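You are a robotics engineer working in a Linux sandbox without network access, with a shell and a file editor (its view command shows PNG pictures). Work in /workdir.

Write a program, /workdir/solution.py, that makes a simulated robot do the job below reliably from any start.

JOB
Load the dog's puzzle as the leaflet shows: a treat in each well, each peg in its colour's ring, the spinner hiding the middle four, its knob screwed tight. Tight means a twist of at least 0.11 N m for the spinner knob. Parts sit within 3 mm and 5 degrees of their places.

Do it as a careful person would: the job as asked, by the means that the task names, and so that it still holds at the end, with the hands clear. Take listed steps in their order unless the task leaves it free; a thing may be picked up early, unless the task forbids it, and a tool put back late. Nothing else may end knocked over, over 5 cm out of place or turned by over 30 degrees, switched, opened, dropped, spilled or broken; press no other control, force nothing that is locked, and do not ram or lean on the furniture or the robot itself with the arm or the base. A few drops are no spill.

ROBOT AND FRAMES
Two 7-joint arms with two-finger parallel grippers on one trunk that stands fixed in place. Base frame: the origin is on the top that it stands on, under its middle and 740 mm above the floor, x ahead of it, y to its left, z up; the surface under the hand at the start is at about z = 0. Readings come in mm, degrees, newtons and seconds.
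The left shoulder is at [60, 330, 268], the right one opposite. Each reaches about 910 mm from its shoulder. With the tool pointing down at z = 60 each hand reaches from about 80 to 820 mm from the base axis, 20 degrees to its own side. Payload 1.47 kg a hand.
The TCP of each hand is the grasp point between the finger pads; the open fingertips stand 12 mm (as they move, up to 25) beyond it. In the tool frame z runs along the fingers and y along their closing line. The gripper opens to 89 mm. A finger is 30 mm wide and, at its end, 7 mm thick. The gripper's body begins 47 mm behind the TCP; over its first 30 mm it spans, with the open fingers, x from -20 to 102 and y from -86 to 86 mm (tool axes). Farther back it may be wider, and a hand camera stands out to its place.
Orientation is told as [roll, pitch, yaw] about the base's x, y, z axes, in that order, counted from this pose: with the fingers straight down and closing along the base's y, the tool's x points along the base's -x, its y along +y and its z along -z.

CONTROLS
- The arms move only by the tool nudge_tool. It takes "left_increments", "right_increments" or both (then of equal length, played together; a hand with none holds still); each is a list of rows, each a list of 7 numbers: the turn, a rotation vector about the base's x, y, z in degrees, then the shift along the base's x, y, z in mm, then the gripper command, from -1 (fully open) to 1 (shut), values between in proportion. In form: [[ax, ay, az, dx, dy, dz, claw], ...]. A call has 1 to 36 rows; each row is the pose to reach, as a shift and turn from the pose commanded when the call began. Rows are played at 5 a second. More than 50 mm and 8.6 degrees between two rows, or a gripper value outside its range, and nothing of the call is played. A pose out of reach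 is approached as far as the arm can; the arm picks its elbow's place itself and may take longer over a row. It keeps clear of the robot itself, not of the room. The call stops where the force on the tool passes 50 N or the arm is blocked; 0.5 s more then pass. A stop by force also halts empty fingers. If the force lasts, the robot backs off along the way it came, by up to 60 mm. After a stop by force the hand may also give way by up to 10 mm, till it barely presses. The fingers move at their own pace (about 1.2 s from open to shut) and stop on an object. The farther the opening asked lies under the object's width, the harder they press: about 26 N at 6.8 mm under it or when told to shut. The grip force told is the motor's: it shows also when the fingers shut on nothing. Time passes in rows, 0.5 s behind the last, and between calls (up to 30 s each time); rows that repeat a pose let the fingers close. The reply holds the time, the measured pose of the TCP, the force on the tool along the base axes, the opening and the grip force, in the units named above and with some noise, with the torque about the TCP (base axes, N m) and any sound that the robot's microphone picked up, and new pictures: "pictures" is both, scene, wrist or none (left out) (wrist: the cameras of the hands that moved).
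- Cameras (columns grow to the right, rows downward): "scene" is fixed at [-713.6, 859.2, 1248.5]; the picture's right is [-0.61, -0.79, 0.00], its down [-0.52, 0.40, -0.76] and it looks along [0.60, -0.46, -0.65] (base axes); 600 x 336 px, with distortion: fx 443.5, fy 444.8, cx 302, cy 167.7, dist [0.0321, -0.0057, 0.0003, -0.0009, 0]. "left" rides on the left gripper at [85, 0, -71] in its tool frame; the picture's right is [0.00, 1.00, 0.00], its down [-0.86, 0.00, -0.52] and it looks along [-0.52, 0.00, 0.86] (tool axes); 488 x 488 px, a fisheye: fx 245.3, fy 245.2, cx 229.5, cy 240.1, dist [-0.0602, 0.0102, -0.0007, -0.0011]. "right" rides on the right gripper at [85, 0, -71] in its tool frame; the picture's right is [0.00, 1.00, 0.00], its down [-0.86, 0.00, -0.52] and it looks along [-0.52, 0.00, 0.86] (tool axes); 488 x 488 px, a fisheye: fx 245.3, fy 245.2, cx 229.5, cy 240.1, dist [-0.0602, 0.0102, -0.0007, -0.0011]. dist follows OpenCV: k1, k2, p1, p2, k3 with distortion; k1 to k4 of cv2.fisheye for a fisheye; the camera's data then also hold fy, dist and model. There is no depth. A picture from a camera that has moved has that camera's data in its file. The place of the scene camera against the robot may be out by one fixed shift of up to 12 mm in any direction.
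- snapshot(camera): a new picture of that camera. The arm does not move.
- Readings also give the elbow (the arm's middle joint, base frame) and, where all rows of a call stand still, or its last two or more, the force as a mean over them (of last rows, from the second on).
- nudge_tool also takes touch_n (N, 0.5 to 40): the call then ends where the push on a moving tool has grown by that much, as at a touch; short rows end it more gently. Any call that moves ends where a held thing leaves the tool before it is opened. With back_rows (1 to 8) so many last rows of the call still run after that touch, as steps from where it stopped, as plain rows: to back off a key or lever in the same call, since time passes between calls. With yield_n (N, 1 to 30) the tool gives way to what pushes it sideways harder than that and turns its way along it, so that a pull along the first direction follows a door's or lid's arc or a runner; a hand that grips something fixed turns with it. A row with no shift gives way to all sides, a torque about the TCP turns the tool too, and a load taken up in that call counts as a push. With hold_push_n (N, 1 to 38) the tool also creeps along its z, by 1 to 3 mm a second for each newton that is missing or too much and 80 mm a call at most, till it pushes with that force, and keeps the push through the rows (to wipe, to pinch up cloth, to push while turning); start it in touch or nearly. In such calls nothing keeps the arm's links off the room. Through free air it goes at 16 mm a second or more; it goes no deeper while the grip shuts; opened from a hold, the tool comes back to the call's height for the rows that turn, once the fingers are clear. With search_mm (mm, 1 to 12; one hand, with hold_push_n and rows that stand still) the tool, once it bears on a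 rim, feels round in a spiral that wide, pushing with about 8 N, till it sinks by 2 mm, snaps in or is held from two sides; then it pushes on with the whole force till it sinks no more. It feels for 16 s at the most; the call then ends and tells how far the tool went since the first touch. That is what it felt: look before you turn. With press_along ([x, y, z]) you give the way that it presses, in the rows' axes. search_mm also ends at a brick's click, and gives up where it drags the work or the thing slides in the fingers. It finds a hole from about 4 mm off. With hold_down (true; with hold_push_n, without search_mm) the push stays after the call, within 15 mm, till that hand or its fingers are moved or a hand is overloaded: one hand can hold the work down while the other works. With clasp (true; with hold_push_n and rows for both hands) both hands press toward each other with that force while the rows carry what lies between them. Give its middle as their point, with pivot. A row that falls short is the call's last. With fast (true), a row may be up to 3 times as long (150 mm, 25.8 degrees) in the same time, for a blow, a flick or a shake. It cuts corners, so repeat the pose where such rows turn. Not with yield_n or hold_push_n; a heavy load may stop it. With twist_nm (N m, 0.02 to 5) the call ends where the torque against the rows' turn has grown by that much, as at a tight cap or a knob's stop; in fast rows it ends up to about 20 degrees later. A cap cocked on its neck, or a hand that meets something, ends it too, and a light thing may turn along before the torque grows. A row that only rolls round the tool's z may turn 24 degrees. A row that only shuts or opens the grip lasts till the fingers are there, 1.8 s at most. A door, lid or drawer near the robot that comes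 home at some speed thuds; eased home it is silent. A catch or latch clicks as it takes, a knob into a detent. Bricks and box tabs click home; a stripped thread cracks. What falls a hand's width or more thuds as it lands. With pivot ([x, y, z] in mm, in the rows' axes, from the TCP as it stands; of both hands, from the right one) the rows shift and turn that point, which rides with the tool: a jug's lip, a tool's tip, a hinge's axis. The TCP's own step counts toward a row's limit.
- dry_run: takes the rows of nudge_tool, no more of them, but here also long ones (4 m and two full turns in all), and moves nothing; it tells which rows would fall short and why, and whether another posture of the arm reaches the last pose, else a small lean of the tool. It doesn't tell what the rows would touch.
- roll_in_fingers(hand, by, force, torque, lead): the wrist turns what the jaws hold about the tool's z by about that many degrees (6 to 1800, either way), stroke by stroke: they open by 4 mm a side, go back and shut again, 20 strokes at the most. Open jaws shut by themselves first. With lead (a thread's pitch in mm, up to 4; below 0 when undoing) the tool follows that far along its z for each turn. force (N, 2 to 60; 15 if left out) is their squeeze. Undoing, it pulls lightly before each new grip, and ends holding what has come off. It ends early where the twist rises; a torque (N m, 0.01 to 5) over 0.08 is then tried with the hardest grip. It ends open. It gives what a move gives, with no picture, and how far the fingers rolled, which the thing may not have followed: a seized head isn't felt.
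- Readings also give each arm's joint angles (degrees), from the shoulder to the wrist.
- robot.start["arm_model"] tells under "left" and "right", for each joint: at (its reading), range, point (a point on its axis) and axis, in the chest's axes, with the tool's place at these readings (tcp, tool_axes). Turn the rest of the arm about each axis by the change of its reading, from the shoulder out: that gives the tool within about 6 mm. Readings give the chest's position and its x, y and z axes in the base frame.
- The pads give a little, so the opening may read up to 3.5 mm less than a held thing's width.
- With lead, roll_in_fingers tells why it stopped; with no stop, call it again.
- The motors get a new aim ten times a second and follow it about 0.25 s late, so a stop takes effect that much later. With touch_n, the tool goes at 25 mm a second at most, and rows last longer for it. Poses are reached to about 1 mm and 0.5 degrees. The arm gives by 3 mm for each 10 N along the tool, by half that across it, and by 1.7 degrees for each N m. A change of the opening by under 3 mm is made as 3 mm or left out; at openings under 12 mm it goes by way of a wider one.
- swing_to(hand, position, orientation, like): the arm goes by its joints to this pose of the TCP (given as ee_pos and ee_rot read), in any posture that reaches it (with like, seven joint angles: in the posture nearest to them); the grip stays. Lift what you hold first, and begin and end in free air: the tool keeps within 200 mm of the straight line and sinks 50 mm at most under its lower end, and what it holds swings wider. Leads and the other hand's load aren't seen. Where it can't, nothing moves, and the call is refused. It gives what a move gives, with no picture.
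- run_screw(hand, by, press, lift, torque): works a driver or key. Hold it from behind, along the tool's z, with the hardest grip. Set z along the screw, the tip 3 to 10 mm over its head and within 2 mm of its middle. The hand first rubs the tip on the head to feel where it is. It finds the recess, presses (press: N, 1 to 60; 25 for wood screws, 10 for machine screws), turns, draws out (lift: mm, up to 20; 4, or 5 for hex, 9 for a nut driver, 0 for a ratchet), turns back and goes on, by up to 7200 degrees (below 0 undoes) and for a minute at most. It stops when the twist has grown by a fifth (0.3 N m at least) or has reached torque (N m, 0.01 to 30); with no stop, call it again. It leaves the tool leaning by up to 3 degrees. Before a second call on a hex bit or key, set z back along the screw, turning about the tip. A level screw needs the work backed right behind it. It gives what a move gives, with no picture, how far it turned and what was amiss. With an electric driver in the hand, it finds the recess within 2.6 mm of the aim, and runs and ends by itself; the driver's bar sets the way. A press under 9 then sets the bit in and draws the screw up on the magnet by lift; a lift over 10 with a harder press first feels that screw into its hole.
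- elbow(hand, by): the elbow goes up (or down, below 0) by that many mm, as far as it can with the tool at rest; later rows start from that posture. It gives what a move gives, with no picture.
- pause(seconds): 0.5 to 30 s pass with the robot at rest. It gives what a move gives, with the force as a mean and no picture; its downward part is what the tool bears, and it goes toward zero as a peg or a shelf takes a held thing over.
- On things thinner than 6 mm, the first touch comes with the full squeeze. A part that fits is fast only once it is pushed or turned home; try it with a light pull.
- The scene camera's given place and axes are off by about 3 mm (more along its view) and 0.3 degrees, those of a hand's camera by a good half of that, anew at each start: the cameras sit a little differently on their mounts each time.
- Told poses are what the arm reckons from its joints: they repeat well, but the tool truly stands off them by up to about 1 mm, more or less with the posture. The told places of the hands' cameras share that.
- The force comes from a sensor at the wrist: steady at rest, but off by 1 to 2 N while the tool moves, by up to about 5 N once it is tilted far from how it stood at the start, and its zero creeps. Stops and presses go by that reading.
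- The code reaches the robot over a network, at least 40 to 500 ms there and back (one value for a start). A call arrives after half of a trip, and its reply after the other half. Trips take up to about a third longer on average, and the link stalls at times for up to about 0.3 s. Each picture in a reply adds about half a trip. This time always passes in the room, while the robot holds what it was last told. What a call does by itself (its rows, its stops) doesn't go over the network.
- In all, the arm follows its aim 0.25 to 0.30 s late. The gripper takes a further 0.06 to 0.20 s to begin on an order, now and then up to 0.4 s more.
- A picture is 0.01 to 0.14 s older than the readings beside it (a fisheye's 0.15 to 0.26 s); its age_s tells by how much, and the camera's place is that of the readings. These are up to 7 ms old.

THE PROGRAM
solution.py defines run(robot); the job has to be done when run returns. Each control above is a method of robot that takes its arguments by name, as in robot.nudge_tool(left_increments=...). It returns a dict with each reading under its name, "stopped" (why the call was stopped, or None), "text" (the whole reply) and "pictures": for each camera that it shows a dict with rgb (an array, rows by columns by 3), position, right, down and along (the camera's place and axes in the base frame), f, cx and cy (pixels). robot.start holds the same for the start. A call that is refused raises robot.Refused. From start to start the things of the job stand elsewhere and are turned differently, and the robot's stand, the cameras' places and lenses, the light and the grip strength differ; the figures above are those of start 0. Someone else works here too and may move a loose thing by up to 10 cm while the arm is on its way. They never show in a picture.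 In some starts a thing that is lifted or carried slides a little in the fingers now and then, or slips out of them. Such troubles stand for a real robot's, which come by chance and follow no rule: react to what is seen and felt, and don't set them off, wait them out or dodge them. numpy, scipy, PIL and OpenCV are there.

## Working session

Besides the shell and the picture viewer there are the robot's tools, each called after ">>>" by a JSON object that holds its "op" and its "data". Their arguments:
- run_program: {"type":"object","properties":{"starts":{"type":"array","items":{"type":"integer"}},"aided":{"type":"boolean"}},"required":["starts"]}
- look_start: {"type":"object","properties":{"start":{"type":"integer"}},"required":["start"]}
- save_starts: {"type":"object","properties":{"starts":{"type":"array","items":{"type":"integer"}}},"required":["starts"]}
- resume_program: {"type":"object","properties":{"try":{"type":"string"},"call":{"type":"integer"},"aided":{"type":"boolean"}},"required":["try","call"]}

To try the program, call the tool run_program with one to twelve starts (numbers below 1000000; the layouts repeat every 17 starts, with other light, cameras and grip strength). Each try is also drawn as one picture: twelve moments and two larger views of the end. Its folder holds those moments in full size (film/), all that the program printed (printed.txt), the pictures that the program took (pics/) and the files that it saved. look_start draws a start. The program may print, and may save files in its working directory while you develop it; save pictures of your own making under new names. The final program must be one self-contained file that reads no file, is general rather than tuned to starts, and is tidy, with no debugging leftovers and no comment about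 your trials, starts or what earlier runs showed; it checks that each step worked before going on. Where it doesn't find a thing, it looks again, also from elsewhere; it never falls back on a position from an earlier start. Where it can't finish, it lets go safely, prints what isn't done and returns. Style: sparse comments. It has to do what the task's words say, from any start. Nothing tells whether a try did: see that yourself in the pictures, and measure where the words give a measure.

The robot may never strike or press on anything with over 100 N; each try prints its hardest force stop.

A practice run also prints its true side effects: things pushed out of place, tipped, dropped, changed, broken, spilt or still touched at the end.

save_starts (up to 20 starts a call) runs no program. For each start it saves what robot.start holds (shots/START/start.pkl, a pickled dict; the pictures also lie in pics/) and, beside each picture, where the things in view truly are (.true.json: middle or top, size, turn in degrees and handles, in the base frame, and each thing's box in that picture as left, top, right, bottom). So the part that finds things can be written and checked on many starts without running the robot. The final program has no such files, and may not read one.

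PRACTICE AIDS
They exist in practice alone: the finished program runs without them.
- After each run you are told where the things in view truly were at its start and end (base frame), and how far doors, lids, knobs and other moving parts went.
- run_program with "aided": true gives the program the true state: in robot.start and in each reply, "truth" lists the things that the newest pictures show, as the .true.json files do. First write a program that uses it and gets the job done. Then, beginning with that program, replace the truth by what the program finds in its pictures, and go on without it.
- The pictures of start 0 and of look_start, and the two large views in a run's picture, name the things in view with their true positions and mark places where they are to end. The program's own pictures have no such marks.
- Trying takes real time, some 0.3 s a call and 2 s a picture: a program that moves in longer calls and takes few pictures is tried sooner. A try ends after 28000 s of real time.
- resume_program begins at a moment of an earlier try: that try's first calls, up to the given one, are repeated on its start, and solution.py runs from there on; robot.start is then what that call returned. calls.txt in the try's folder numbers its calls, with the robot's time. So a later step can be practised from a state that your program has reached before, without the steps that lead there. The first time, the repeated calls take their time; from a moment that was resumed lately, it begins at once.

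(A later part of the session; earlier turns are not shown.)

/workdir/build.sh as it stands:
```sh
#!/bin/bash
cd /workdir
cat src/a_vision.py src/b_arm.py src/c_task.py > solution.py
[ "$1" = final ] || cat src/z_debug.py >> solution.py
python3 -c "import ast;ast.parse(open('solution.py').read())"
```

>>> {"op": "run_program", "data": {"starts": [2,8,14], "aided": true}}

```text
start 2: the program ran to its end; ended at 686 s after 438 calls; force stops 0; side effects: none; picture: runs/032_start2/film.png
truly, at the start (base frame, mm): dog puzzle board middle [234.0, -97.0, 39.0], turned 15.0 degrees; dog treat middle [202.0, 306.0, 12.0], turned -82.0 degrees; dog treat middle [205.0, 251.0, 12.0], turned -82.0 degrees; dog treat middle [217.0, 194.0, 12.0], turned -82.0 degrees; dog treat middle [221.0, 135.0, 12.0], turned -82.0 degrees; dog treat middle [259.0, 312.0, 12.0], turned -82.0 degrees; dog treat middle [263.0, 257.0, 12.0], turned -82.0 degrees; dog treat middle [273.0, 203.0, 12.0], turned -82.0 degrees; dog treat middle [279.0, 145.0, 12.0], turned -82.0 degrees; puzzle peg middle [533.0, -415.0, 26.0], turned 173.0 degrees; puzzle peg middle [267.0, -352.0, 26.0], turned -4.0 degrees; puzzle peg middle [450.0, -321.0, 26.0], turned 91.0 degrees; puzzle peg middle [487.0, -192.0, 26.0], turned -50.0 degrees; clover spinner middle [464.0, 210.0, 14.0], turned -131.0 degrees; spinner knob middle [199.0, -305.0, 10.0], turned 91.0 degrees; leaflet middle [686.0, -109.0, 133.0], turned -89.0 degrees
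truly, at the end (base frame, mm): dog puzzle board middle [234.0, -97.0, 39.0], turned 15.0 degrees; dog treat middle [202.0, 306.0, 12.0], turned -82.0 degrees; dog treat middle [205.0, 251.0, 12.0], turned -82.0 degrees; dog treat middle [217.0, 194.0, 12.0], turned -82.0 degrees; dog treat middle [259.0, 312.0, 12.0], turned -82.0 degrees; dog treat middle [111.0, -74.0, 16.0], turned 175.0 degrees; puzzle peg middle [112.0, -75.0, 52.0], turned 120.0 degrees; puzzle peg middle [331.0, -18.0, 52.0], turned 165.0 degrees; puzzle peg middle [138.0, -176.0, 52.0], turned -11.0 degrees; puzzle peg middle [357.0, -120.0, 52.0], turned -101.0 degrees; clover spinner middle [464.0, 210.0, 14.0], turned -131.0 degrees; spinner knob middle [199.0, -305.0, 10.0], turned 91.0 degrees; treat tin middle [240.0, 225.0, 5.0], turned -82.0 degrees; dog lead middle [695.0, 376.0, 11.0], turned -75.0 degrees; fruit hopper middle [260.0, 825.0, 23.0], turned -90.0 degrees
#17 not where it was
#25 EXAMINED None []
#124 HARNESS blue let go 9.7 off
#127 it is not seated
#134 EXAMINED (array([ -7.2, -11.3,  55.5]), 24) [([-7.0, -12.0, 56.0], 25)]
#159 EXAMINED None [([0.0, 0.0, 26.0], 0)]
#182 PRESS True [([-0.0, -1.0, 52.0], 0)]
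#207 HARNESS green let go 9.0 off
#210 it is not seated
#218 EXAMINED (array([ 10.1, -12.9,  55.5]), 30) [([10.0, -13.0, 56.0], 31)]
#252 EXAMINED None [([0.0, -1.0, 26.0], 0)]
#278 PRESS True [([-0.0, -0.0, 52.0], 0)]
#296 HARNESS yellow let go 5.2 off
#299 it is not seated
#306 EXAMINED (array([ 2.5,  6.3, 54.6]), 20) [([2.0, 6.0, 54.0], 19)]
#333 EXAMINED None [([0.0, 0.0, 26.0], 0)]
#357 PRESS True [([-0.0, 0.0, 52.0], 0)]
#373 HARNESS red let go 5.9 off
#376 it is not seated
#386 EXAMINED (array([ 2.5, -6.9, 54.2]), 19) [([2.0, -7.0, 55.0], 19)]
#412 EXAMINED None [([1.0, -2.0, 26.0], 0)]
#437 PRESS True [([-0.0, 0.0, 52.0], 0)]
#438 The puzzle is loaded.

start 8: the program ran to its end; ended at 628 s after 414 calls; force stops 0; side effects: none; picture: runs/032_start8/film.png
truly, at the start (base frame, mm): dog puzzle board middle [352.0, 10.0, 39.0], turned -170.0 degrees; dog treat middle [301.0, 478.0, 12.0], turned -123.0 degrees; dog treat middle [268.0, 434.0, 12.0], turned -123.0 degrees; dog treat middle [239.0, 384.0, 12.0], turned -123.0 degrees; dog treat middle [204.0, 336.0, 12.0], turned -123.0 degrees; dog treat middle [348.0, 445.0, 12.0], turned -123.0 degrees; dog treat middle [316.0, 401.0, 12.0], turned -123.0 degrees; dog treat middle [288.0, 353.0, 12.0], turned -123.0 degrees; dog treat middle [254.0, 306.0, 12.0], turned -123.0 degrees; puzzle peg middle [361.0, -342.0, 26.0], turned -42.0 degrees; puzzle peg middle [239.0, -167.0, 26.0], turned -55.0 degrees; puzzle peg middle [308.0, -250.0, 26.0], turned 14.0 degrees; puzzle peg middle [381.0, -211.0, 26.0], turned -72.0 degrees; clover spinner middle [495.0, 304.0, 14.0], turned 6.0 degrees; spinner knob middle [168.0, -225.0, 10.0], turned 66.0 degrees; treat tin middle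 [277.0, 392.0, 5.0], turned -123.0 degrees
truly, at the end (base frame, mm): dog puzzle board middle [352.0, 10.0, 39.0], turned -170.0 degrees; dog treat middle [250.0, -61.0, 16.0], turned 11.0 degrees; dog treat middle [239.0, 384.0, 12.0], turned -123.0 degrees; dog treat middle [204.0, 336.0, 12.0], turned -123.0 degrees; dog treat middle [472.0, -22.0, 16.0], turned 173.0 degrees; dog treat middle [288.0, 353.0, 12.0], turned -123.0 degrees; dog treat middle [254.0, 306.0, 12.0], turned -123.0 degrees; puzzle peg middle [473.0, -22.0, 52.0], turned 60.0 degrees; puzzle peg middle [250.0, -61.0, 52.0], turned 58.0 degrees; puzzle peg middle [455.0, 80.0, 52.0], turned 40.0 degrees; puzzle peg middle [232.0, 41.0, 52.0], turned -119.0 degrees; clover spinner middle [495.0, 304.0, 14.0], turned 6.0 degrees; spinner knob middle [168.0, -225.0, 10.0], turned 66.0 degrees; treat tin middle [277.0, 392.0, 5.0], turned -123.0 degrees; can of pet food middle [705.0, -505.0, 55.0], turned -115.0 degrees
#127 HARNESS blue let go 5.9 off
#130 it is not seated
#137 EXAMINED (array([ 9.7, -3.9, 55.7]), 24) [([9.0, -4.0, 56.0], 24)]
#159 EXAMINED None [([-1.0, 1.0, 26.0], 0)]
#182 PRESS True [([-1.0, -1.0, 52.0], 0)]
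#207 HARNESS green let go 6.2 off
#210 it is not seated
#218 EXAMINED (array([-5.8, -0.2, 54.7]), 21) [([-8.0, -0.0, 55.0], 19)]
#242 EXAMINED None [([-1.0, -1.0, 26.0], 0)]
#266 PRESS True [([-1.0, -1.0, 52.0], 0)]
#283 HARNESS yellow let go 6.6 off
#286 it is not seated
#294 EXAMINED (array([ 6. ,  7. , 56.1]), 20) [([5.0, 8.0, 56.0], 19)]
#316 EXAMINED None [([-1.0, 1.0, 26.0], 0)]
#341 PRESS True [([-0.0, -1.0, 52.0], 0)]
#358 HARNESS red let go 5.2 off
#361 it is not seated
#368 EXAMINED (array([ 1.4,  5.7, 54.9]), 20) [([1.0, 5.0, 54.0], 19)]
#390 EXAMINED None [([0.0, -1.0, 26.0], 0)]
#413 PRESS True [([0.0, -1.0, 52.0], 0)]
#414 The puzzle is loaded.

start 14: the program ran to its end; ended at 729 s after 470 calls; force stops 0; side effects: none; picture: runs/032_start14/film.png
truly, at the start (base frame, mm): dog puzzle board middle [313.0, 28.0, 39.0], turned -17.0 degrees; dog treat middle [249.0, 465.0, 12.0], turned -101.0 degrees; dog treat middle [235.0, 412.0, 12.0], turned -101.0 degrees; dog treat middle [228.0, 354.0, 12.0], turned -101.0 degrees; dog treat middle [213.0, 297.0, 12.0], turned -101.0 degrees; dog treat middle [306.0, 452.0, 12.0], turned -101.0 degrees; dog treat middle [292.0, 399.0, 12.0], turned -101.0 degrees; dog treat middle [284.0, 344.0, 12.0], turned -101.0 degrees; dog treat middle [271.0, 288.0, 12.0], turned -101.0 degrees; puzzle peg middle [457.0, -228.0, 26.0], turned -85.0 degrees; puzzle peg middle [180.0, -193.0, 26.0], turned -146.0 degrees; puzzle peg middle [305.0, -248.0, 26.0], turned -153.0 degrees; puzzle peg middle [88.0, -235.0, 26.0], turned 124.0 degrees; clover spinner middle [461.0, 405.0, 14.0], turned 114.0 degrees; spinner knob middle [282.0, -394.0, 10.0], turned 95.0 degrees; treat tin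 middle [259.0, 376.0, 5.0], turned -101.0 degrees
truly, at the end (base frame, mm): dog puzzle board middle [313.0, 28.0, 39.0], turned -17.0 degrees; dog treat middle [235.0, 412.0, 12.0], turned -101.0 degrees; dog treat middle [228.0, 354.0, 12.0], turned -101.0 degrees; dog treat middle [213.0, 297.0, 12.0], turned -101.0 degrees; dog treat middle [271.0, 288.0, 12.0], turned -101.0 degrees; puzzle peg middle [221.0, 112.0, 52.0], turned -14.0 degrees; puzzle peg middle [436.0, 44.0, 52.0], turned -19.0 degrees; puzzle peg middle [189.0, 12.0, 52.0], turned 53.0 degrees; puzzle peg middle [405.0, -56.0, 52.0], turned 176.0 degrees; clover spinner middle [461.0, 405.0, 14.0], turned 114.0 degrees; spinner knob middle [282.0, -394.0, 10.0], turned 95.0 degrees; treat tin middle [259.0, 376.0, 5.0], turned -101.0 degrees; can of pet food middle [705.0, -505.0, 55.0], turned -115.0 degrees
#112 not where it was
#120 EXAMINED None []
#168 HARNESS blue let go 7.4 off
#171 it is not seated
#178 EXAMINED (array([ 7.7, -8.6, 55.1]), 21) [([8.0, -10.0, 55.0], 19)]
#200 EXAMINED None [([0.0, 1.0, 26.0], 0)]
#223 PRESS True [([0.0, -1.0, 52.0], 0)]
#239 HARNESS green let go 5.3 off
#242 it is not seated
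#249 EXAMINED (array([ 4.9,  5.6, 56.2]), 19) [([6.0, 6.0, 56.0], 19)]
#275 EXAMINED None [([-1.0, -1.0, 26.0], 0)]
#300 PRESS True [([0.0, -2.0, 52.0], 0)]
#318 HARNESS yellow let go 9.0 off
#325 PRESS False [([-3.0, 1.0, 55.0], 21)]
#325 it is not seated
#332 EXAMINED (array([ 1.3,  1.3, 55.6]), 20) [([2.0, 1.0, 55.0], 20)]
#356 EXAMINED None [([0.0, -1.0, 26.0], 0)]
#385 PRESS True [([0.0, -1.0, 52.0], 0)]
#407 HARNESS red let go 8.7 off
#410 it is not seated
#417 EXAMINED (array([  4. , -13.8,  55.4]), 28) [([3.0, -14.0, 56.0], 29)]
#443 EXAMINED None [([1.0, 0.0, 26.0], 0)]
#468 PRESS True [([1.0, -0.0, 52.0], 0)]
#470 The puzzle is loaded.
```

```bash
cd /workdir; ./build.sh; cp -r src src_v9
```

```text
(no output)
```

>>> {"op": "run_program", "data": {"starts": [55,56,57,58,59,60,61,62,63,64,65,66]}}

```text
start 55: the program ran to its end; ended at 703 s after 372 calls; force stops 0; side effects: none; picture: runs/033_start55/film.png
truly, at the start (base frame, mm): dog puzzle board middle [337.0, -26.0, 39.0], turned 171.0 degrees; dog treat middle [256.0, 381.0, 12.0], turned -84.0 degrees; dog treat middle [258.0, 326.0, 12.0], turned -84.0 degrees; dog treat middle [267.0, 268.0, 12.0], turned -84.0 degrees; dog treat middle [270.0, 209.0, 12.0], turned -84.0 degrees; dog treat middle [314.0, 385.0, 12.0], turned -84.0 degrees; dog treat middle [316.0, 330.0, 12.0], turned -84.0 degrees; dog treat middle [325.0, 275.0, 12.0], turned -84.0 degrees; dog treat middle [328.0, 217.0, 12.0], turned -84.0 degrees; puzzle peg middle [544.0, -378.0, 26.0], turned -70.0 degrees; puzzle peg middle [323.0, -206.0, 26.0], turned 96.0 degrees; puzzle peg middle [211.0, -295.0, 26.0], turned 80.0 degrees; puzzle peg middle [451.0, -285.0, 26.0], turned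 -73.0 degrees; clover spinner middle [495.0, 288.0, 14.0], turned -132.0 degrees; spinner knob middle [321.0, -405.0, 10.0], turned 19.0 degrees; treat tin middle [292.0, 298.0, 5.0], turned -84.0 degrees
truly, at the end (base frame, mm): dog puzzle board middle [337.0, -26.0, 39.0], turned 171.0 degrees; dog treat middle [234.0, 43.0, 16.0], turned -114.0 degrees; dog treat middle [217.0, -58.0, 16.0], turned -36.0 degrees; puzzle peg middle [441.0, -95.0, 52.0], turned 98.0 degrees; puzzle peg middle [217.0, -58.0, 52.0], turned -29.0 degrees; puzzle peg middle [456.0, 8.0, 52.0], turned -119.0 degrees; puzzle peg middle [234.0, 44.0, 52.0], turned 115.0 degrees; clover spinner middle [337.0, -26.0, 50.0], turned 171.0 degrees; spinner knob middle [337.0, -26.0, 75.0], turned -14.0 degrees; treat tin middle [292.0, 298.0, 5.0], turned -84.0 degrees
#134 not where it was
#372 The puzzle is loaded.

start 56: the program ran to its end; ended at 661 s after 335 calls; force stops 0; side effects: none; picture: runs/033_start56/film.png
truly, at the start (base frame, mm): dog puzzle board middle [331.0, 81.0, 39.0], turned -5.0 degrees; dog treat middle [216.0, 467.0, 12.0], turned -77.0 degrees; dog treat middle [225.0, 412.0, 12.0], turned -77.0 degrees; dog treat middle [241.0, 356.0, 12.0], turned -77.0 degrees; dog treat middle [251.0, 298.0, 12.0], turned -77.0 degrees; dog treat middle [273.0, 478.0, 12.0], turned -77.0 degrees; dog treat middle [282.0, 423.0, 12.0], turned -77.0 degrees; dog treat middle [297.0, 370.0, 12.0], turned -77.0 degrees; dog treat middle [308.0, 313.0, 12.0], turned -77.0 degrees; puzzle peg middle [399.0, -355.0, 26.0], turned 53.0 degrees; puzzle peg middle [425.0, -123.0, 26.0], turned 133.0 degrees; puzzle peg middle [338.0, -100.0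, 26.0], turned -146.0 degrees; puzzle peg middle [313.0, -298.0, 26.0], turned -120.0 degrees; clover spinner middle [472.0, 392.0, 14.0], turned 132.0 degrees; spinner knob middle [527.0, -155.0, 10.0], turned 127.0 degrees; treat tin middle [262.0, 389.0, 5.0], turned -77.0 degrees
truly, at the end (base frame, mm): dog puzzle board middle [331.0, 81.0, 39.0], turned -5.0 degrees; dog treat middle [448.0, 123.0, 16.0], turned 114.0 degrees; dog treat middle [222.0, 142.0, 16.0], turned -129.0 degrees; dog treat middle [214.0, 39.0, 16.0], turned -69.0 degrees; puzzle peg middle [222.0, 142.0, 52.0], turned -92.0 degrees; puzzle peg middle [447.0, 124.0, 52.0], turned -48.0 degrees; puzzle peg middle [214.0, 38.0, 52.0], turned 92.0 degrees; puzzle peg middle [439.0, 19.0, 52.0], turned -108.0 degrees; clover spinner middle [331.0, 80.0, 50.0], turned 85.0 degrees; spinner knob middle [331.0, 81.0, 75.0], turned 166.0 degrees; treat tin middle [262.0, 389.0, 5.0], turned -77.0 degrees; can of pet food middle [705.0, -505.0, 55.0], turned -115.0 degrees
#335 The puzzle is loaded.

start 57: the program ran to its end; ended at 658 s after 362 calls; force stops 0; side effects: none; picture: runs/033_start57/film.png
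truly, at the start (base frame, mm): dog puzzle board middle [269.0, 19.0, 39.0], turned 80.0 degrees; dog treat middle [251.0, 483.0, 12.0], turned -105.0 degrees; dog treat middle [233.0, 430.0, 12.0], turned -105.0 degrees; dog treat middle [222.0, 374.0, 12.0], turned -105.0 degrees; dog treat middle [204.0, 317.0, 12.0], turned -105.0 degrees; dog treat middle [306.0, 466.0, 12.0], turned -105.0 degrees; dog treat middle [289.0, 414.0, 12.0], turned -105.0 degrees; dog treat middle [278.0, 360.0, 12.0], turned -105.0 degrees; dog treat middle [261.0, 304.0, 12.0], turned -105.0 degrees; puzzle peg middle [319.0, -372.0, 26.0], turned 144.0 degrees; puzzle peg middle [529.0, -209.0, 26.0], turned 116.0 degrees; puzzle peg middle [365.0, -229.0, 26.0], turned 111.0 degrees; puzzle peg middle [465.0, -79.0, 26.0], turned 95.0 degrees; clover spinner middle [468.0, 369.0, 14.0], turned 69.0 degrees; spinner knob middle [389.0, -316.0, 10.0], turned -171.0 degrees; treat tin middle [256.0, 393.0, 5.0], turned -105.0 degrees
truly, at the end (base frame, mm): dog puzzle board middle [269.0, 19.0, 39.0], turned 80.0 degrees; dog treat middle [240.0, 140.0, 16.0], turned -128.0 degrees; dog treat middle [301.0, -101.0, 16.0], turned 2.0 degrees; puzzle peg middle [198.0, -83.0, 52.0], turned -56.0 degrees; puzzle peg middle [238.0, 140.0, 52.0], turned -29.0 degrees; puzzle peg middle [301.0, -102.0, 52.0], turned 58.0 degrees; puzzle peg middle [341.0, 121.0, 52.0], turned 23.0 degrees; clover spinner middle [269.0, 19.0, 50.0], turned -10.0 degrees; spinner knob middle [269.0, 19.0, 75.0], turned -147.0 degrees; treat tin middle [256.0, 393.0, 5.0], turned -105.0 degrees; can of pet food middle [705.0, -505.0, 55.0], turned -115.0 degrees
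#362 The puzzle is loaded.

start 58: the program ran to its end; ended at 639 s after 346 calls; force stops 0; side effects: none; picture: runs/033_start58/film.png
truly, at the start (base frame, mm): dog puzzle board middle [364.0, -245.0, 39.0], turned -20.0 degrees; dog treat middle [248.0, 157.0, 12.0], turned -119.0 degrees; dog treat middle [218.0, 111.0, 12.0], turned -119.0 degrees; dog treat middle [193.0, 59.0, 12.0], turned -119.0 degrees; dog treat middle [160.0, 9.0, 12.0], turned -119.0 degrees; dog treat middle [298.0, 127.0, 12.0], turned -119.0 degrees; dog treat middle [268.0, 81.0, 12.0], turned -119.0 degrees; dog treat middle [243.0, 31.0, 12.0], turned -119.0 degrees; dog treat middle [212.0, -18.0, 12.0], turned -119.0 degrees; puzzle peg middle [480.0, -439.0, 26.0], turned -158.0 degrees; puzzle peg middle [131.0, -565.0, 26.0], turned -4.0 degrees; puzzle peg middle [329.0, -462.0, 26.0], turned -98.0 degrees; puzzle peg middle [241.0, -522.0, 26.0], turned -138.0 degrees; clover spinner middle [515.0, 71.0, 14.0], turned -133.0 degrees; spinner knob middle [231.0, -591.0, 10.0], turned -150.0 degrees; treat tin middle [230.0, 69.0, 5.0], turned -119.0 degrees
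truly, at the end (base frame, mm): dog puzzle board middle [364.0, -245.0, 39.0], turned -20.0 degrees; dog treat middle [275.0, -159.0, 16.0], turned 128.0 degrees; dog treat middle [240.0, -257.0, 16.0], turned 62.0 degrees; dog treat middle [488.0, -234.0, 16.0], turned -158.0 degrees; dog treat middle [321.0, -266.0, 16.0], turned 166.0 degrees; dog treat middle [453.0, -332.0, 16.0], turned 50.0 degrees; dog treat middle [345.0, -203.0, 16.0], turned 106.0 degrees; dog treat middle [385.0, -286.0, 16.0], turned 38.0 degrees; dog treat middle [405.0, -225.0, 16.0], turned 157.0 degrees; puzzle peg middle [275.0, -158.0, 52.0], turned -55.0 degrees; puzzle peg middle [489.0, -234.0, 52.0], turned -38.0 degrees; puzzle peg middle [240.0, -256.0, 52.0], turned 70.0 degrees; puzzle peg middle [454.0, -332.0, 52.0], turned -131.0 degrees; clover spinner middle [365.0, -245.0, 50.0], turned -110.0 degrees; spinner knob middle [364.0, -245.0, 75.0], turned 14.0 degrees; fruit hopper middle [260.0, 675.0, 23.0], turned -90.0 degrees
#346 The puzzle is loaded.

start 59: the program ran to its end; ended at 689 s after 356 calls; force stops 0; side effects: none; picture: runs/033_start59/film.png
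truly, at the start (base frame, mm): dog puzzle board middle [352.0, 10.0, 39.0], turned -170.0 degrees; dog treat middle [301.0, 479.0, 12.0], turned -123.0 degrees; dog treat middle [267.0, 434.0, 12.0], turned -123.0 degrees; dog treat middle [239.0, 384.0, 12.0], turned -123.0 degrees; dog treat middle [204.0, 336.0, 12.0], turned -123.0 degrees; dog treat middle [348.0, 446.0, 12.0], turned -123.0 degrees; dog treat middle [316.0, 401.0, 12.0], turned -123.0 degrees; dog treat middle [288.0, 353.0, 12.0], turned -123.0 degrees; dog treat middle [254.0, 306.0, 12.0], turned -123.0 degrees; puzzle peg middle [361.0, -342.0, 26.0], turned -42.0 degrees; puzzle peg middle [239.0, -167.0, 26.0], turned -55.0 degrees; puzzle peg middle [308.0, -250.0, 26.0], turned 14.0 degrees; puzzle peg middle [381.0, -211.0, 26.0], turned -72.0 degrees; clover spinner middle [494.0, 305.0, 14.0], turned 6.0 degrees; spinner knob middle [168.0, -225.0, 10.0], turned 66.0 degrees; leaflet middle [651.0, 6.0, 133.0], turned -85.0 degrees
truly, at the end (base frame, mm): dog puzzle board middle [352.0, 10.0, 39.0], turned -170.0 degrees; dog treat middle [454.0, 81.0, 16.0], turned 71.0 degrees; dog treat middle [251.0, -60.0, 16.0], turned -80.0 degrees; puzzle peg middle [473.0, -22.0, 52.0], turned 138.0 degrees; puzzle peg middle [250.0, -61.0, 52.0], turned 157.0 degrees; puzzle peg middle [455.0, 80.0, 52.0], turned 42.0 degrees; puzzle peg middle [232.0, 41.0, 52.0], turned -52.0 degrees; clover spinner middle [353.0, 9.0, 50.0], turned -80.0 degrees; spinner knob middle [352.0, 10.0, 75.0], turned 160.0 degrees; treat tin middle [277.0, 392.0, 5.0], turned -123.0 degrees; can of pet food middle [705.0, -505.0, 55.0], turned -115.0 degrees
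#15 not where it was
#356 The puzzle is loaded.

start 60: the program ran to its end; ended at 735 s after 339 calls; force stops 0; side effects: none; picture: runs/033_start60/film.png
truly, at the start (base frame, mm): dog puzzle board middle [333.0, -15.0, 39.0], turned -95.0 degrees; dog treat middle [317.0, 446.0, 12.0], turned -115.0 degrees; dog treat middle [290.0, 398.0, 12.0], turned -115.0 degrees; dog treat middle [270.0, 344.0, 12.0], turned -115.0 degrees; dog treat middle [241.0, 291.0, 12.0], turned -115.0 degrees; dog treat middle [369.0, 420.0, 12.0], turned -115.0 degrees; dog treat middle [343.0, 371.0, 12.0], turned -115.0 degrees; dog treat middle [322.0, 320.0, 12.0], turned -115.0 degrees; dog treat middle [295.0, 268.0, 12.0], turned -115.0 degrees; puzzle peg middle [422.0, -256.0, 26.0], turned -172.0 degrees; puzzle peg middle [252.0, -238.0, 26.0], turned 44.0 degrees; puzzle peg middle [320.0, -406.0, 26.0], turned -54.0 degrees; puzzle peg middle [504.0, -159.0, 26.0], turned -132.0 degrees; clover spinner middle [535.0, 376.0, 14.0], turned 177.0 degrees; spinner knob middle [528.0, -296.0, 10.0], turned 5.0 degrees; leaflet middle [666.0, -43.0, 133.0], turned -88.0 degrees
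truly, at the end (base frame, mm): dog puzzle board middle [333.0, -15.0, 39.0], turned -95.0 degrees; dog treat middle [272.0, -123.0, 16.0], turned 73.0 degrees; dog treat middle [394.0, 92.0, 16.0], turned 106.0 degrees; dog treat middle [293.0, 102.0, 16.0], turned -141.0 degrees; puzzle peg middle [395.0, 93.0, 52.0], turned -63.0 degrees; puzzle peg middle [375.0, -132.0, 52.0], turned 135.0 degrees; puzzle peg middle [292.0, 102.0, 52.0], turned -126.0 degrees; puzzle peg middle [272.0, -123.0, 52.0], turned 132.0 degrees; clover spinner middle [333.0, -15.0, 50.0], turned 85.0 degrees; spinner knob middle [333.0, -15.0, 75.0], turned 12.0 degrees; treat tin middle [306.0, 357.0, 5.0], turned -115.0 degrees; dog lead middle [695.0, 476.0, 11.0], turned -75.0 degrees; can of pet food middle [705.0, -555.0, 55.0], turned -115.0 degrees
#339 The puzzle is loaded.

start 61: the program ran to its end; ended at 641 s after 334 calls; force stops 0; side effects: none; picture: runs/033_start61/film.png
truly, at the start (base frame, mm): dog puzzle board middle [340.0, 35.0, 39.0], turned -90.0 degrees; dog treat middle [288.0, 420.0, 12.0], turned -88.0 degrees; dog treat middle [286.0, 364.0, 12.0], turned -88.0 degrees; dog treat middle [292.0, 307.0, 12.0], turned -88.0 degrees; dog treat middle [290.0, 247.0, 12.0], turned -88.0 degrees; dog treat middle [346.0, 420.0, 12.0], turned -88.0 degrees; dog treat middle [345.0, 365.0, 12.0], turned -88.0 degrees; dog treat middle [349.0, 309.0, 12.0], turned -88.0 degrees; dog treat middle [349.0, 251.0, 12.0], turned -88.0 degrees; puzzle peg middle [133.0, -84.0, 26.0], turned 169.0 degrees; puzzle peg middle [152.0, 0.0, 26.0], turned -46.0 degrees; puzzle peg middle [328.0, -184.0, 26.0], turned -9.0 degrees; puzzle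 peg middle [507.0, 55.0, 26.0], turned -38.0 degrees; clover spinner middle [510.0, 316.0, 14.0], turned -85.0 degrees; spinner knob middle [511.0, -97.0, 10.0], turned 38.0 degrees; leaflet middle [674.0, -78.0, 133.0], turned -89.0 degrees
truly, at the end (base frame, mm): dog puzzle board middle [340.0, 35.0, 39.0], turned -90.0 degrees; puzzle peg middle [392.0, 148.0, 52.0], turned 1.0 degrees; puzzle peg middle [391.0, -78.0, 52.0], turned 138.0 degrees; puzzle peg middle [288.0, 148.0, 52.0], turned -125.0 degrees; puzzle peg middle [288.0, -78.0, 52.0], turned 82.0 degrees; clover spinner middle [340.0, 35.0, 50.0], turned -90.0 degrees; spinner knob middle [340.0, 35.0, 75.0], turned 71.0 degrees; treat tin middle [318.0, 335.0, 5.0], turned -88.0 degrees; can of pet food middle [705.0, -505.0, 55.0], turned -115.0 degrees
#334 The puzzle is loaded.

start 62: the program ran to its end; ended at 647 s after 347 calls; force stops 0; side effects: none; picture: runs/033_start62/film.png
truly, at the start (base frame, mm): dog puzzle board middle [345.0, -256.0, 39.0], turned -91.0 degrees; dog treat middle [134.0, 121.0, 12.0], turned -62.0 degrees; dog treat middle [157.0, 71.0, 12.0], turned -62.0 degrees; dog treat middle [188.0, 22.0, 12.0], turned -62.0 degrees; dog treat middle [213.0, -32.0, 12.0], turned -62.0 degrees; dog treat middle [186.0, 147.0, 12.0], turned -62.0 degrees; dog treat middle [209.0, 97.0, 12.0], turned -62.0 degrees; dog treat middle [238.0, 50.0, 12.0], turned -62.0 degrees; dog treat middle [263.0, -2.0, 12.0], turned -62.0 degrees; puzzle peg middle [426.0, -542.0, 26.0], turned -6.0 degrees; puzzle peg middle [310.0, -481.0, 26.0], turned -131.0 degrees; puzzle peg middle [164.0, -261.0, 26.0], turned -141.0 degrees; puzzle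 peg middle [514.0, -233.0, 26.0], turned 37.0 degrees; clover spinner middle [540.0, 54.0, 14.0], turned -179.0 degrees; spinner knob middle [540.0, -369.0, 10.0], turned 145.0 degrees; treat tin middle [199.0, 59.0, 5.0], turned -62.0 degrees
truly, at the end (base frame, mm): dog puzzle board middle [292.0, -262.0, 39.0], turned -91.0 degrees; dog treat middle [243.0, -147.0, 16.0], turned -79.0 degrees; dog treat middle [342.0, -376.0, 16.0], turned 68.0 degrees; dog treat middle [325.0, -230.0, 16.0], turned -156.0 degrees; dog treat middle [260.0, -295.0, 16.0], turned -161.0 degrees; dog treat middle [347.0, -150.0, 16.0], turned 120.0 degrees; dog treat middle [238.0, -374.0, 16.0], turned -150.0 degrees; dog treat middle [260.0, -228.0, 16.0], turned 152.0 degrees; dog treat middle [324.0, -295.0, 16.0], turned -80.0 degrees; puzzle peg middle [347.0, -150.0, 52.0], turned -144.0 degrees; puzzle peg middle [341.0, -377.0, 52.0], turned 41.0 degrees; puzzle peg middle [243.0, -148.0, 52.0], turned 142.0 degrees; puzzle peg middle [238.0, -373.0, 52.0], turned 6.0 degrees; clover spinner middle [292.0, -262.0, 50.0], turned 179.0 degrees; spinner knob middle [292.0, -262.0, 75.0], turned -57.0 degrees; fruit hopper middle [260.0, 675.0, 23.0], turned -90.0 degrees
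#347 The puzzle is loaded.

start 63: the program ran to its end; ended at 805 s after 396 calls; force stops 0; side effects: none; picture: runs/033_start63/film.png
truly, at the start (base frame, mm): dog puzzle board middle [290.0, 35.0, 39.0], turned -90.0 degrees; dog treat middle [169.0, 480.0, 12.0], turned -76.0 degrees; dog treat middle [179.0, 426.0, 12.0], turned -76.0 degrees; dog treat middle [197.0, 371.0, 12.0], turned -76.0 degrees; dog treat middle [207.0, 312.0, 12.0], turned -76.0 degrees; dog treat middle [226.0, 493.0, 12.0], turned -76.0 degrees; dog treat middle [236.0, 439.0, 12.0], turned -76.0 degrees; dog treat middle [252.0, 386.0, 12.0], turned -76.0 degrees; dog treat middle [264.0, 329.0, 12.0], turned -76.0 degrees; puzzle peg middle [305.0, -198.0, 26.0], turned 96.0 degrees; puzzle peg middle [328.0, -321.0, 26.0], turned 162.0 degrees; puzzle peg middle [87.0, -109.0, 26.0], turned -99.0 degrees; puzzle peg middle [457.0, -45.0, 26.0], turned 173.0 degrees; clover spinner middle [429.0, 332.0, 14.0], turned -117.0 degrees; spinner knob middle [116.0, -8.0, 10.0], turned -120.0 degrees; leaflet middle [634.0, 35.0, 133.0], turned -90.0 degrees
truly, at the end (base frame, mm): dog puzzle board middle [290.0, 35.0, 39.0], turned -90.0 degrees; dog treat middle [343.0, 148.0, 16.0], turned -174.0 degrees; puzzle peg middle [343.0, 149.0, 52.0], turned -173.0 degrees; puzzle peg middle [342.0, -78.0, 52.0], turned 141.0 degrees; puzzle peg middle [237.0, 148.0, 52.0], turned 142.0 degrees; puzzle peg middle [238.0, -79.0, 52.0], turned 180.0 degrees; clover spinner middle [291.0, 35.0, 50.0], turned -180.0 degrees; spinner knob middle [290.0, 35.0, 75.0], turned -68.0 degrees; treat tin middle [216.0, 404.0, 5.0], turned -76.0 degrees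; can of pet food middle [655.0, -505.0, 55.0], turned -115.0 degrees; dog lead middle [645.0, 526.0, 11.0], turned -75.0 degrees; can of pet food middle [685.0, -395.0, 55.0], turned -80.0 degrees
#396 The puzzle is loaded.

start 64: the program ran to its end; ended at 773 s after 349 calls; force stops 0; side effects: none; picture: runs/033_start64/film.png
truly, at the start (base frame, mm): dog puzzle board middle [275.0, -14.0, 39.0], turned -93.0 degrees; dog treat middle [214.0, 414.0, 12.0], turned -81.0 degrees; dog treat middle [218.0, 359.0, 12.0], turned -81.0 degrees; dog treat middle [231.0, 302.0, 12.0], turned -81.0 degrees; dog treat middle [236.0, 243.0, 12.0], turned -81.0 degrees; dog treat middle [271.0, 421.0, 12.0], turned -81.0 degrees; dog treat middle [276.0, 366.0, 12.0], turned -81.0 degrees; dog treat middle [288.0, 312.0, 12.0], turned -81.0 degrees; dog treat middle [294.0, 254.0, 12.0], turned -81.0 degrees; puzzle peg middle [300.0, -352.0, 26.0], turned 140.0 degrees; puzzle peg middle [142.0, -223.0, 26.0], turned 21.0 degrees; puzzle peg middle [487.0, -87.0, 26.0], turned -72.0 degrees; puzzle peg middle [486.0, 10.0, 26.0], turned 176.0 degrees; clover spinner middle [493.0, 381.0, 14.0], turned 73.0 degrees; spinner knob middle [422.0, -243.0, 10.0], turned 24.0 degrees; treat tin middle [254.0, 333.0, 5.0], turned -81.0 degrees
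truly, at the end (base frame, mm): dog puzzle board middle [275.0, -14.0, 39.0], turned -93.0 degrees; dog treat middle [334.0, 96.0, 16.0], turned 173.0 degrees; puzzle peg middle [333.0, 97.0, 52.0], turned -157.0 degrees; puzzle peg middle [321.0, -130.0, 52.0], turned 82.0 degrees; puzzle peg middle [230.0, 101.0, 52.0], turned 139.0 degrees; puzzle peg middle [217.0, -124.0, 52.0], turned -48.0 degrees; clover spinner middle [275.0, -14.0, 50.0], turned -3.0 degrees; spinner knob middle [275.0, -14.0, 75.0], turned 85.0 degrees; treat tin middle [254.0, 333.0, 5.0], turned -81.0 degrees; can of pet food middle [705.0, -505.0, 55.0], turned -115.0 degrees
#349 The puzzle is loaded.

start 65: the program ran to its end; ended at 859 s after 396 calls; force stops 0; side effects: none; picture: runs/033_start65/film.png
truly, at the start (base frame, mm): dog puzzle board middle [313.0, 28.0, 39.0], turned -17.0 degrees; dog treat middle [249.0, 465.0, 12.0], turned -101.0 degrees; dog treat middle [235.0, 412.0, 12.0], turned -101.0 degrees; dog treat middle [228.0, 354.0, 12.0], turned -101.0 degrees; dog treat middle [213.0, 297.0, 12.0], turned -101.0 degrees; dog treat middle [306.0, 452.0, 12.0], turned -101.0 degrees; dog treat middle [292.0, 399.0, 12.0], turned -101.0 degrees; dog treat middle [284.0, 344.0, 12.0], turned -101.0 degrees; dog treat middle [271.0, 288.0, 12.0], turned -101.0 degrees; puzzle peg middle [457.0, -229.0, 26.0], turned -85.0 degrees; puzzle peg middle [180.0, -193.0, 26.0], turned -146.0 degrees; puzzle peg middle [305.0, -248.0, 26.0], turned -153.0 degrees; puzzle peg middle [88.0, -235.0, 26.0], turned 124.0 degrees; clover spinner middle [461.0, 405.0, 14.0], turned 114.0 degrees; spinner knob middle [282.0, -394.0, 10.0], turned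 95.0 degrees; leaflet middle [632.0, -53.0, 133.0], turned -85.0 degrees
truly, at the end (base frame, mm): dog puzzle board middle [313.0, 28.0, 39.0], turned -17.0 degrees; dog treat middle [436.0, 44.0, 16.0], turned 90.0 degrees; dog treat middle [190.0, 12.0, 16.0], turned -115.0 degrees; dog treat middle [220.0, 111.0, 16.0], turned -172.0 degrees; puzzle peg middle [190.0, 12.0, 52.0], turned 128.0 degrees; puzzle peg middle [405.0, -55.0, 52.0], turned 157.0 degrees; clover spinner middle [313.0, 27.0, 50.0], turned 73.0 degrees; spinner knob middle [313.0, 28.0, 75.0], turned -117.0 degrees; treat tin middle [260.0, 376.0, 5.0], turned -101.0 degrees; can of pet food middle [705.0, -505.0, 55.0], turned -115.0 degrees
#154 not where it was
#396 The puzzle is loaded.

start 66: the program ran to its end; ended at 767 s after 362 calls; force stops 0; side effects: none; picture: runs/033_start66/film.png
truly, at the start (base frame, mm): dog puzzle board middle [386.0, 58.0, 39.0], turned -14.0 degrees; dog treat middle [268.0, 443.0, 12.0], turned -110.0 degrees; dog treat middle [245.0, 392.0, 12.0], turned -110.0 degrees; dog treat middle [230.0, 336.0, 12.0], turned -110.0 degrees; dog treat middle [206.0, 282.0, 12.0], turned -110.0 degrees; dog treat middle [321.0, 422.0, 12.0], turned -110.0 degrees; dog treat middle [300.0, 371.0, 12.0], turned -110.0 degrees; dog treat middle [284.0, 318.0, 12.0], turned -110.0 degrees; dog treat middle [262.0, 264.0, 12.0], turned -110.0 degrees; puzzle peg middle [531.0, -308.0, 26.0], turned 81.0 degrees; puzzle peg middle [360.0, -177.0, 26.0], turned -35.0 degrees; puzzle peg middle [444.0, -189.0, 26.0], turned 44.0 degrees; puzzle peg middle [227.0, -234.0, 26.0], turned -60.0 degrees; clover spinner middle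 [461.0, 280.0, 14.0], turned 17.0 degrees; spinner knob middle [492.0, -119.0, 10.0], turned 62.0 degrees; leaflet middle [689.0, 26.0, 133.0], turned -91.0 degrees
truly, at the end (base frame, mm): dog puzzle board middle [386.0, 58.0, 39.0], turned -14.0 degrees; dog treat middle [290.0, 135.0, 16.0], turned -163.0 degrees; puzzle peg middle [289.0, 136.0, 52.0], turned -98.0 degrees; puzzle peg middle [509.0, 82.0, 52.0], turned 176.0 degrees; puzzle peg middle [263.0, 34.0, 52.0], turned -137.0 degrees; puzzle peg middle [483.0, -19.0, 52.0], turned -145.0 degrees; clover spinner middle [386.0, 58.0, 50.0], turned -14.0 degrees; spinner knob middle [386.0, 58.0, 75.0], turned -98.0 degrees; treat tin middle [264.0, 353.0, 5.0], turned -110.0 degrees; can of pet food middle [705.0, -505.0, 55.0], turned -115.0 degrees
#362 The puzzle is loaded.
```

View /workdir/runs/033_start65/film.png

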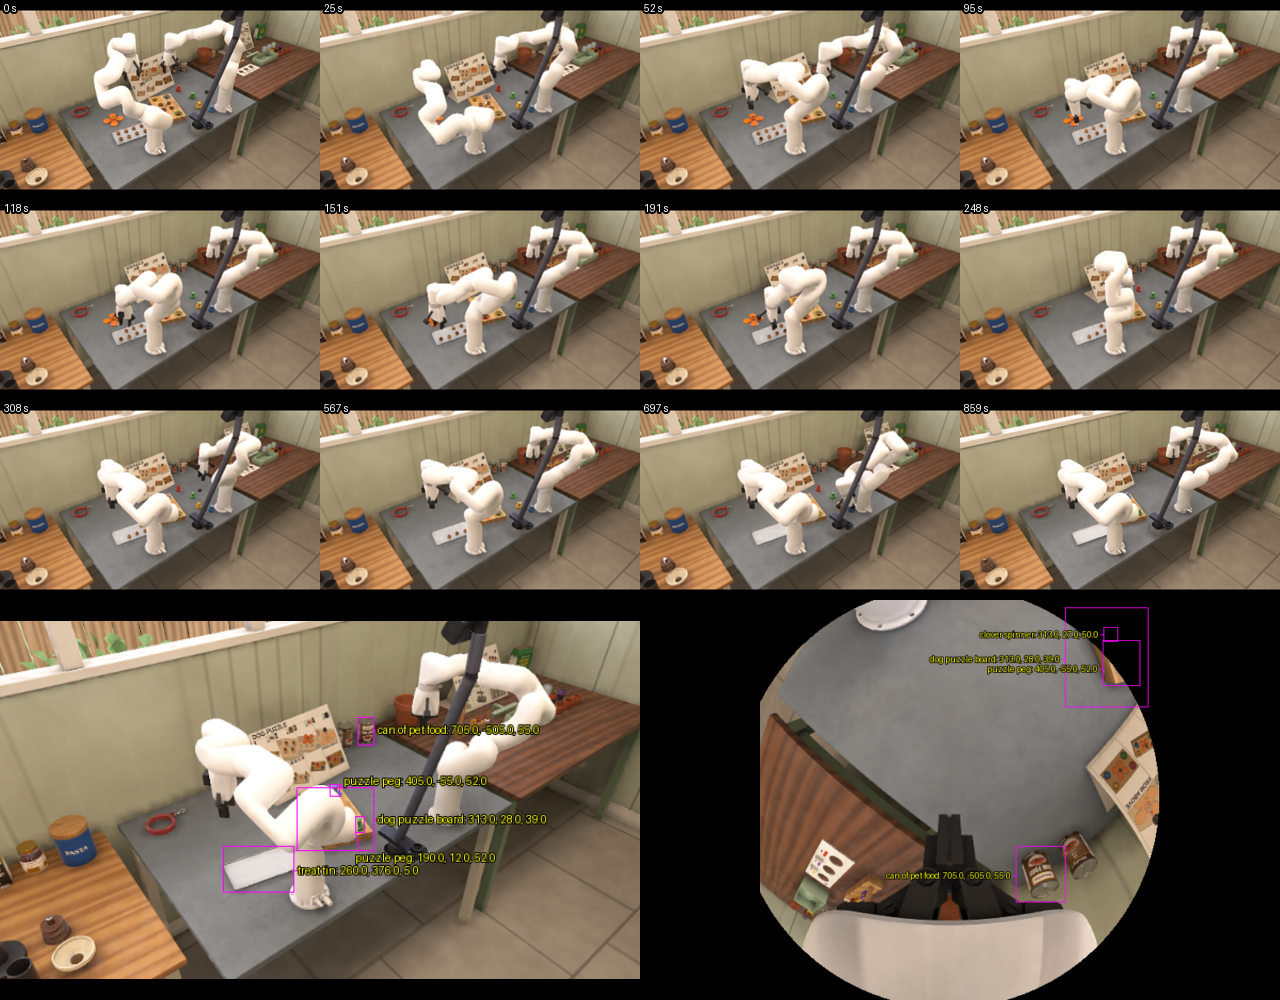

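```bash
cd /workdir; for r in runs/033_*; do echo -n "$r: "; grep -c "centre_treat" $r/log.txt | tr '\n' ' '; grep "press_home" $r/log.txt | grep touch_n | sed -E 's/.* p\[[^,]*, [^,]*, ([^]]*)\] r\[([^,]*), ([^,]*),.*/\1(\2,\3)/' | tr '\n' ' '; grep -c "lower<insert" $r/log.txt; done; grep -h "fit measure" runs/033_*/log.txt | grep -v "spinner\|knob" | awk '{print $NF}' | sort | head -8 | tr '\n' ' '
```

```text
runs/033_start55: 0 101.1(0.1,-0.3) 103.3(-0.1,-16.5) 101.3(-0.1,0.0) 101.2(0.0,0.0) 6
runs/033_start56: 0 101.5(-0.1,-0.2) 101.5(0.0,0.2) 101.4(-0.3,0.1) 101.3(-0.1,-0.3) 6
runs/033_start57: 6 101.4(-0.1,-0.2) 101.3(0.1,0.0) 101.4(-0.1,0.0) 101.4(0.1,-0.4) 6
runs/033_start58: 5 102.0(0.1,0.0) 101.7(0.3,-0.3) 101.9(0.2,-0.2) 101.7(0.0,0.0) 6
runs/033_start59: 6 101.6(-0.1,-0.3) 101.4(0.1,-0.1) 101.5(0.0,-0.1) 101.5(0.0,0.2) 6
runs/033_start60: 0 101.3(0.1,0.0) 101.0(-0.1,0.1) 102.1(0.1,-5.6) 101.2(-0.1,-0.1) 6
runs/033_start61: 0 101.4(0.1,-0.2) 101.4(0.1,0.2) 101.5(-0.1,0.1) 101.2(-0.2,-0.3) 6
runs/033_start62: 5 102.5(0.1,-5.5) 104.0(0.1,-22.6) 101.2(0.1,-0.1) 101.2(0.2,0.3) 6
runs/033_start63: 20 100.9(0.1,-0.4) 101.1(-0.2,0.0) 101.3(0.0,-0.1) 101.4(-0.1,-0.2) 6
runs/033_start64: 5 102.0(0.0,0.0) 101.8(-0.1,0.5) 102.4(0.0,0.0) 101.4(0.1,0.0) 6
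runs/033_start65: 0 104.2(0.1,-27.1) 101.3(0.0,0.0) 103.1(0.0,-12.1) 101.2(0.1,0.1) 6
runs/033_start66: 0 101.2(0.1,-0.1) 101.2(0.2,0.3) 101.1(0.0,0.1) 101.8(0.1,-0.1) 6
m0.41 m0.41 m0.42 m0.44 m0.44 m0.45 m0.45 m0.46 
```

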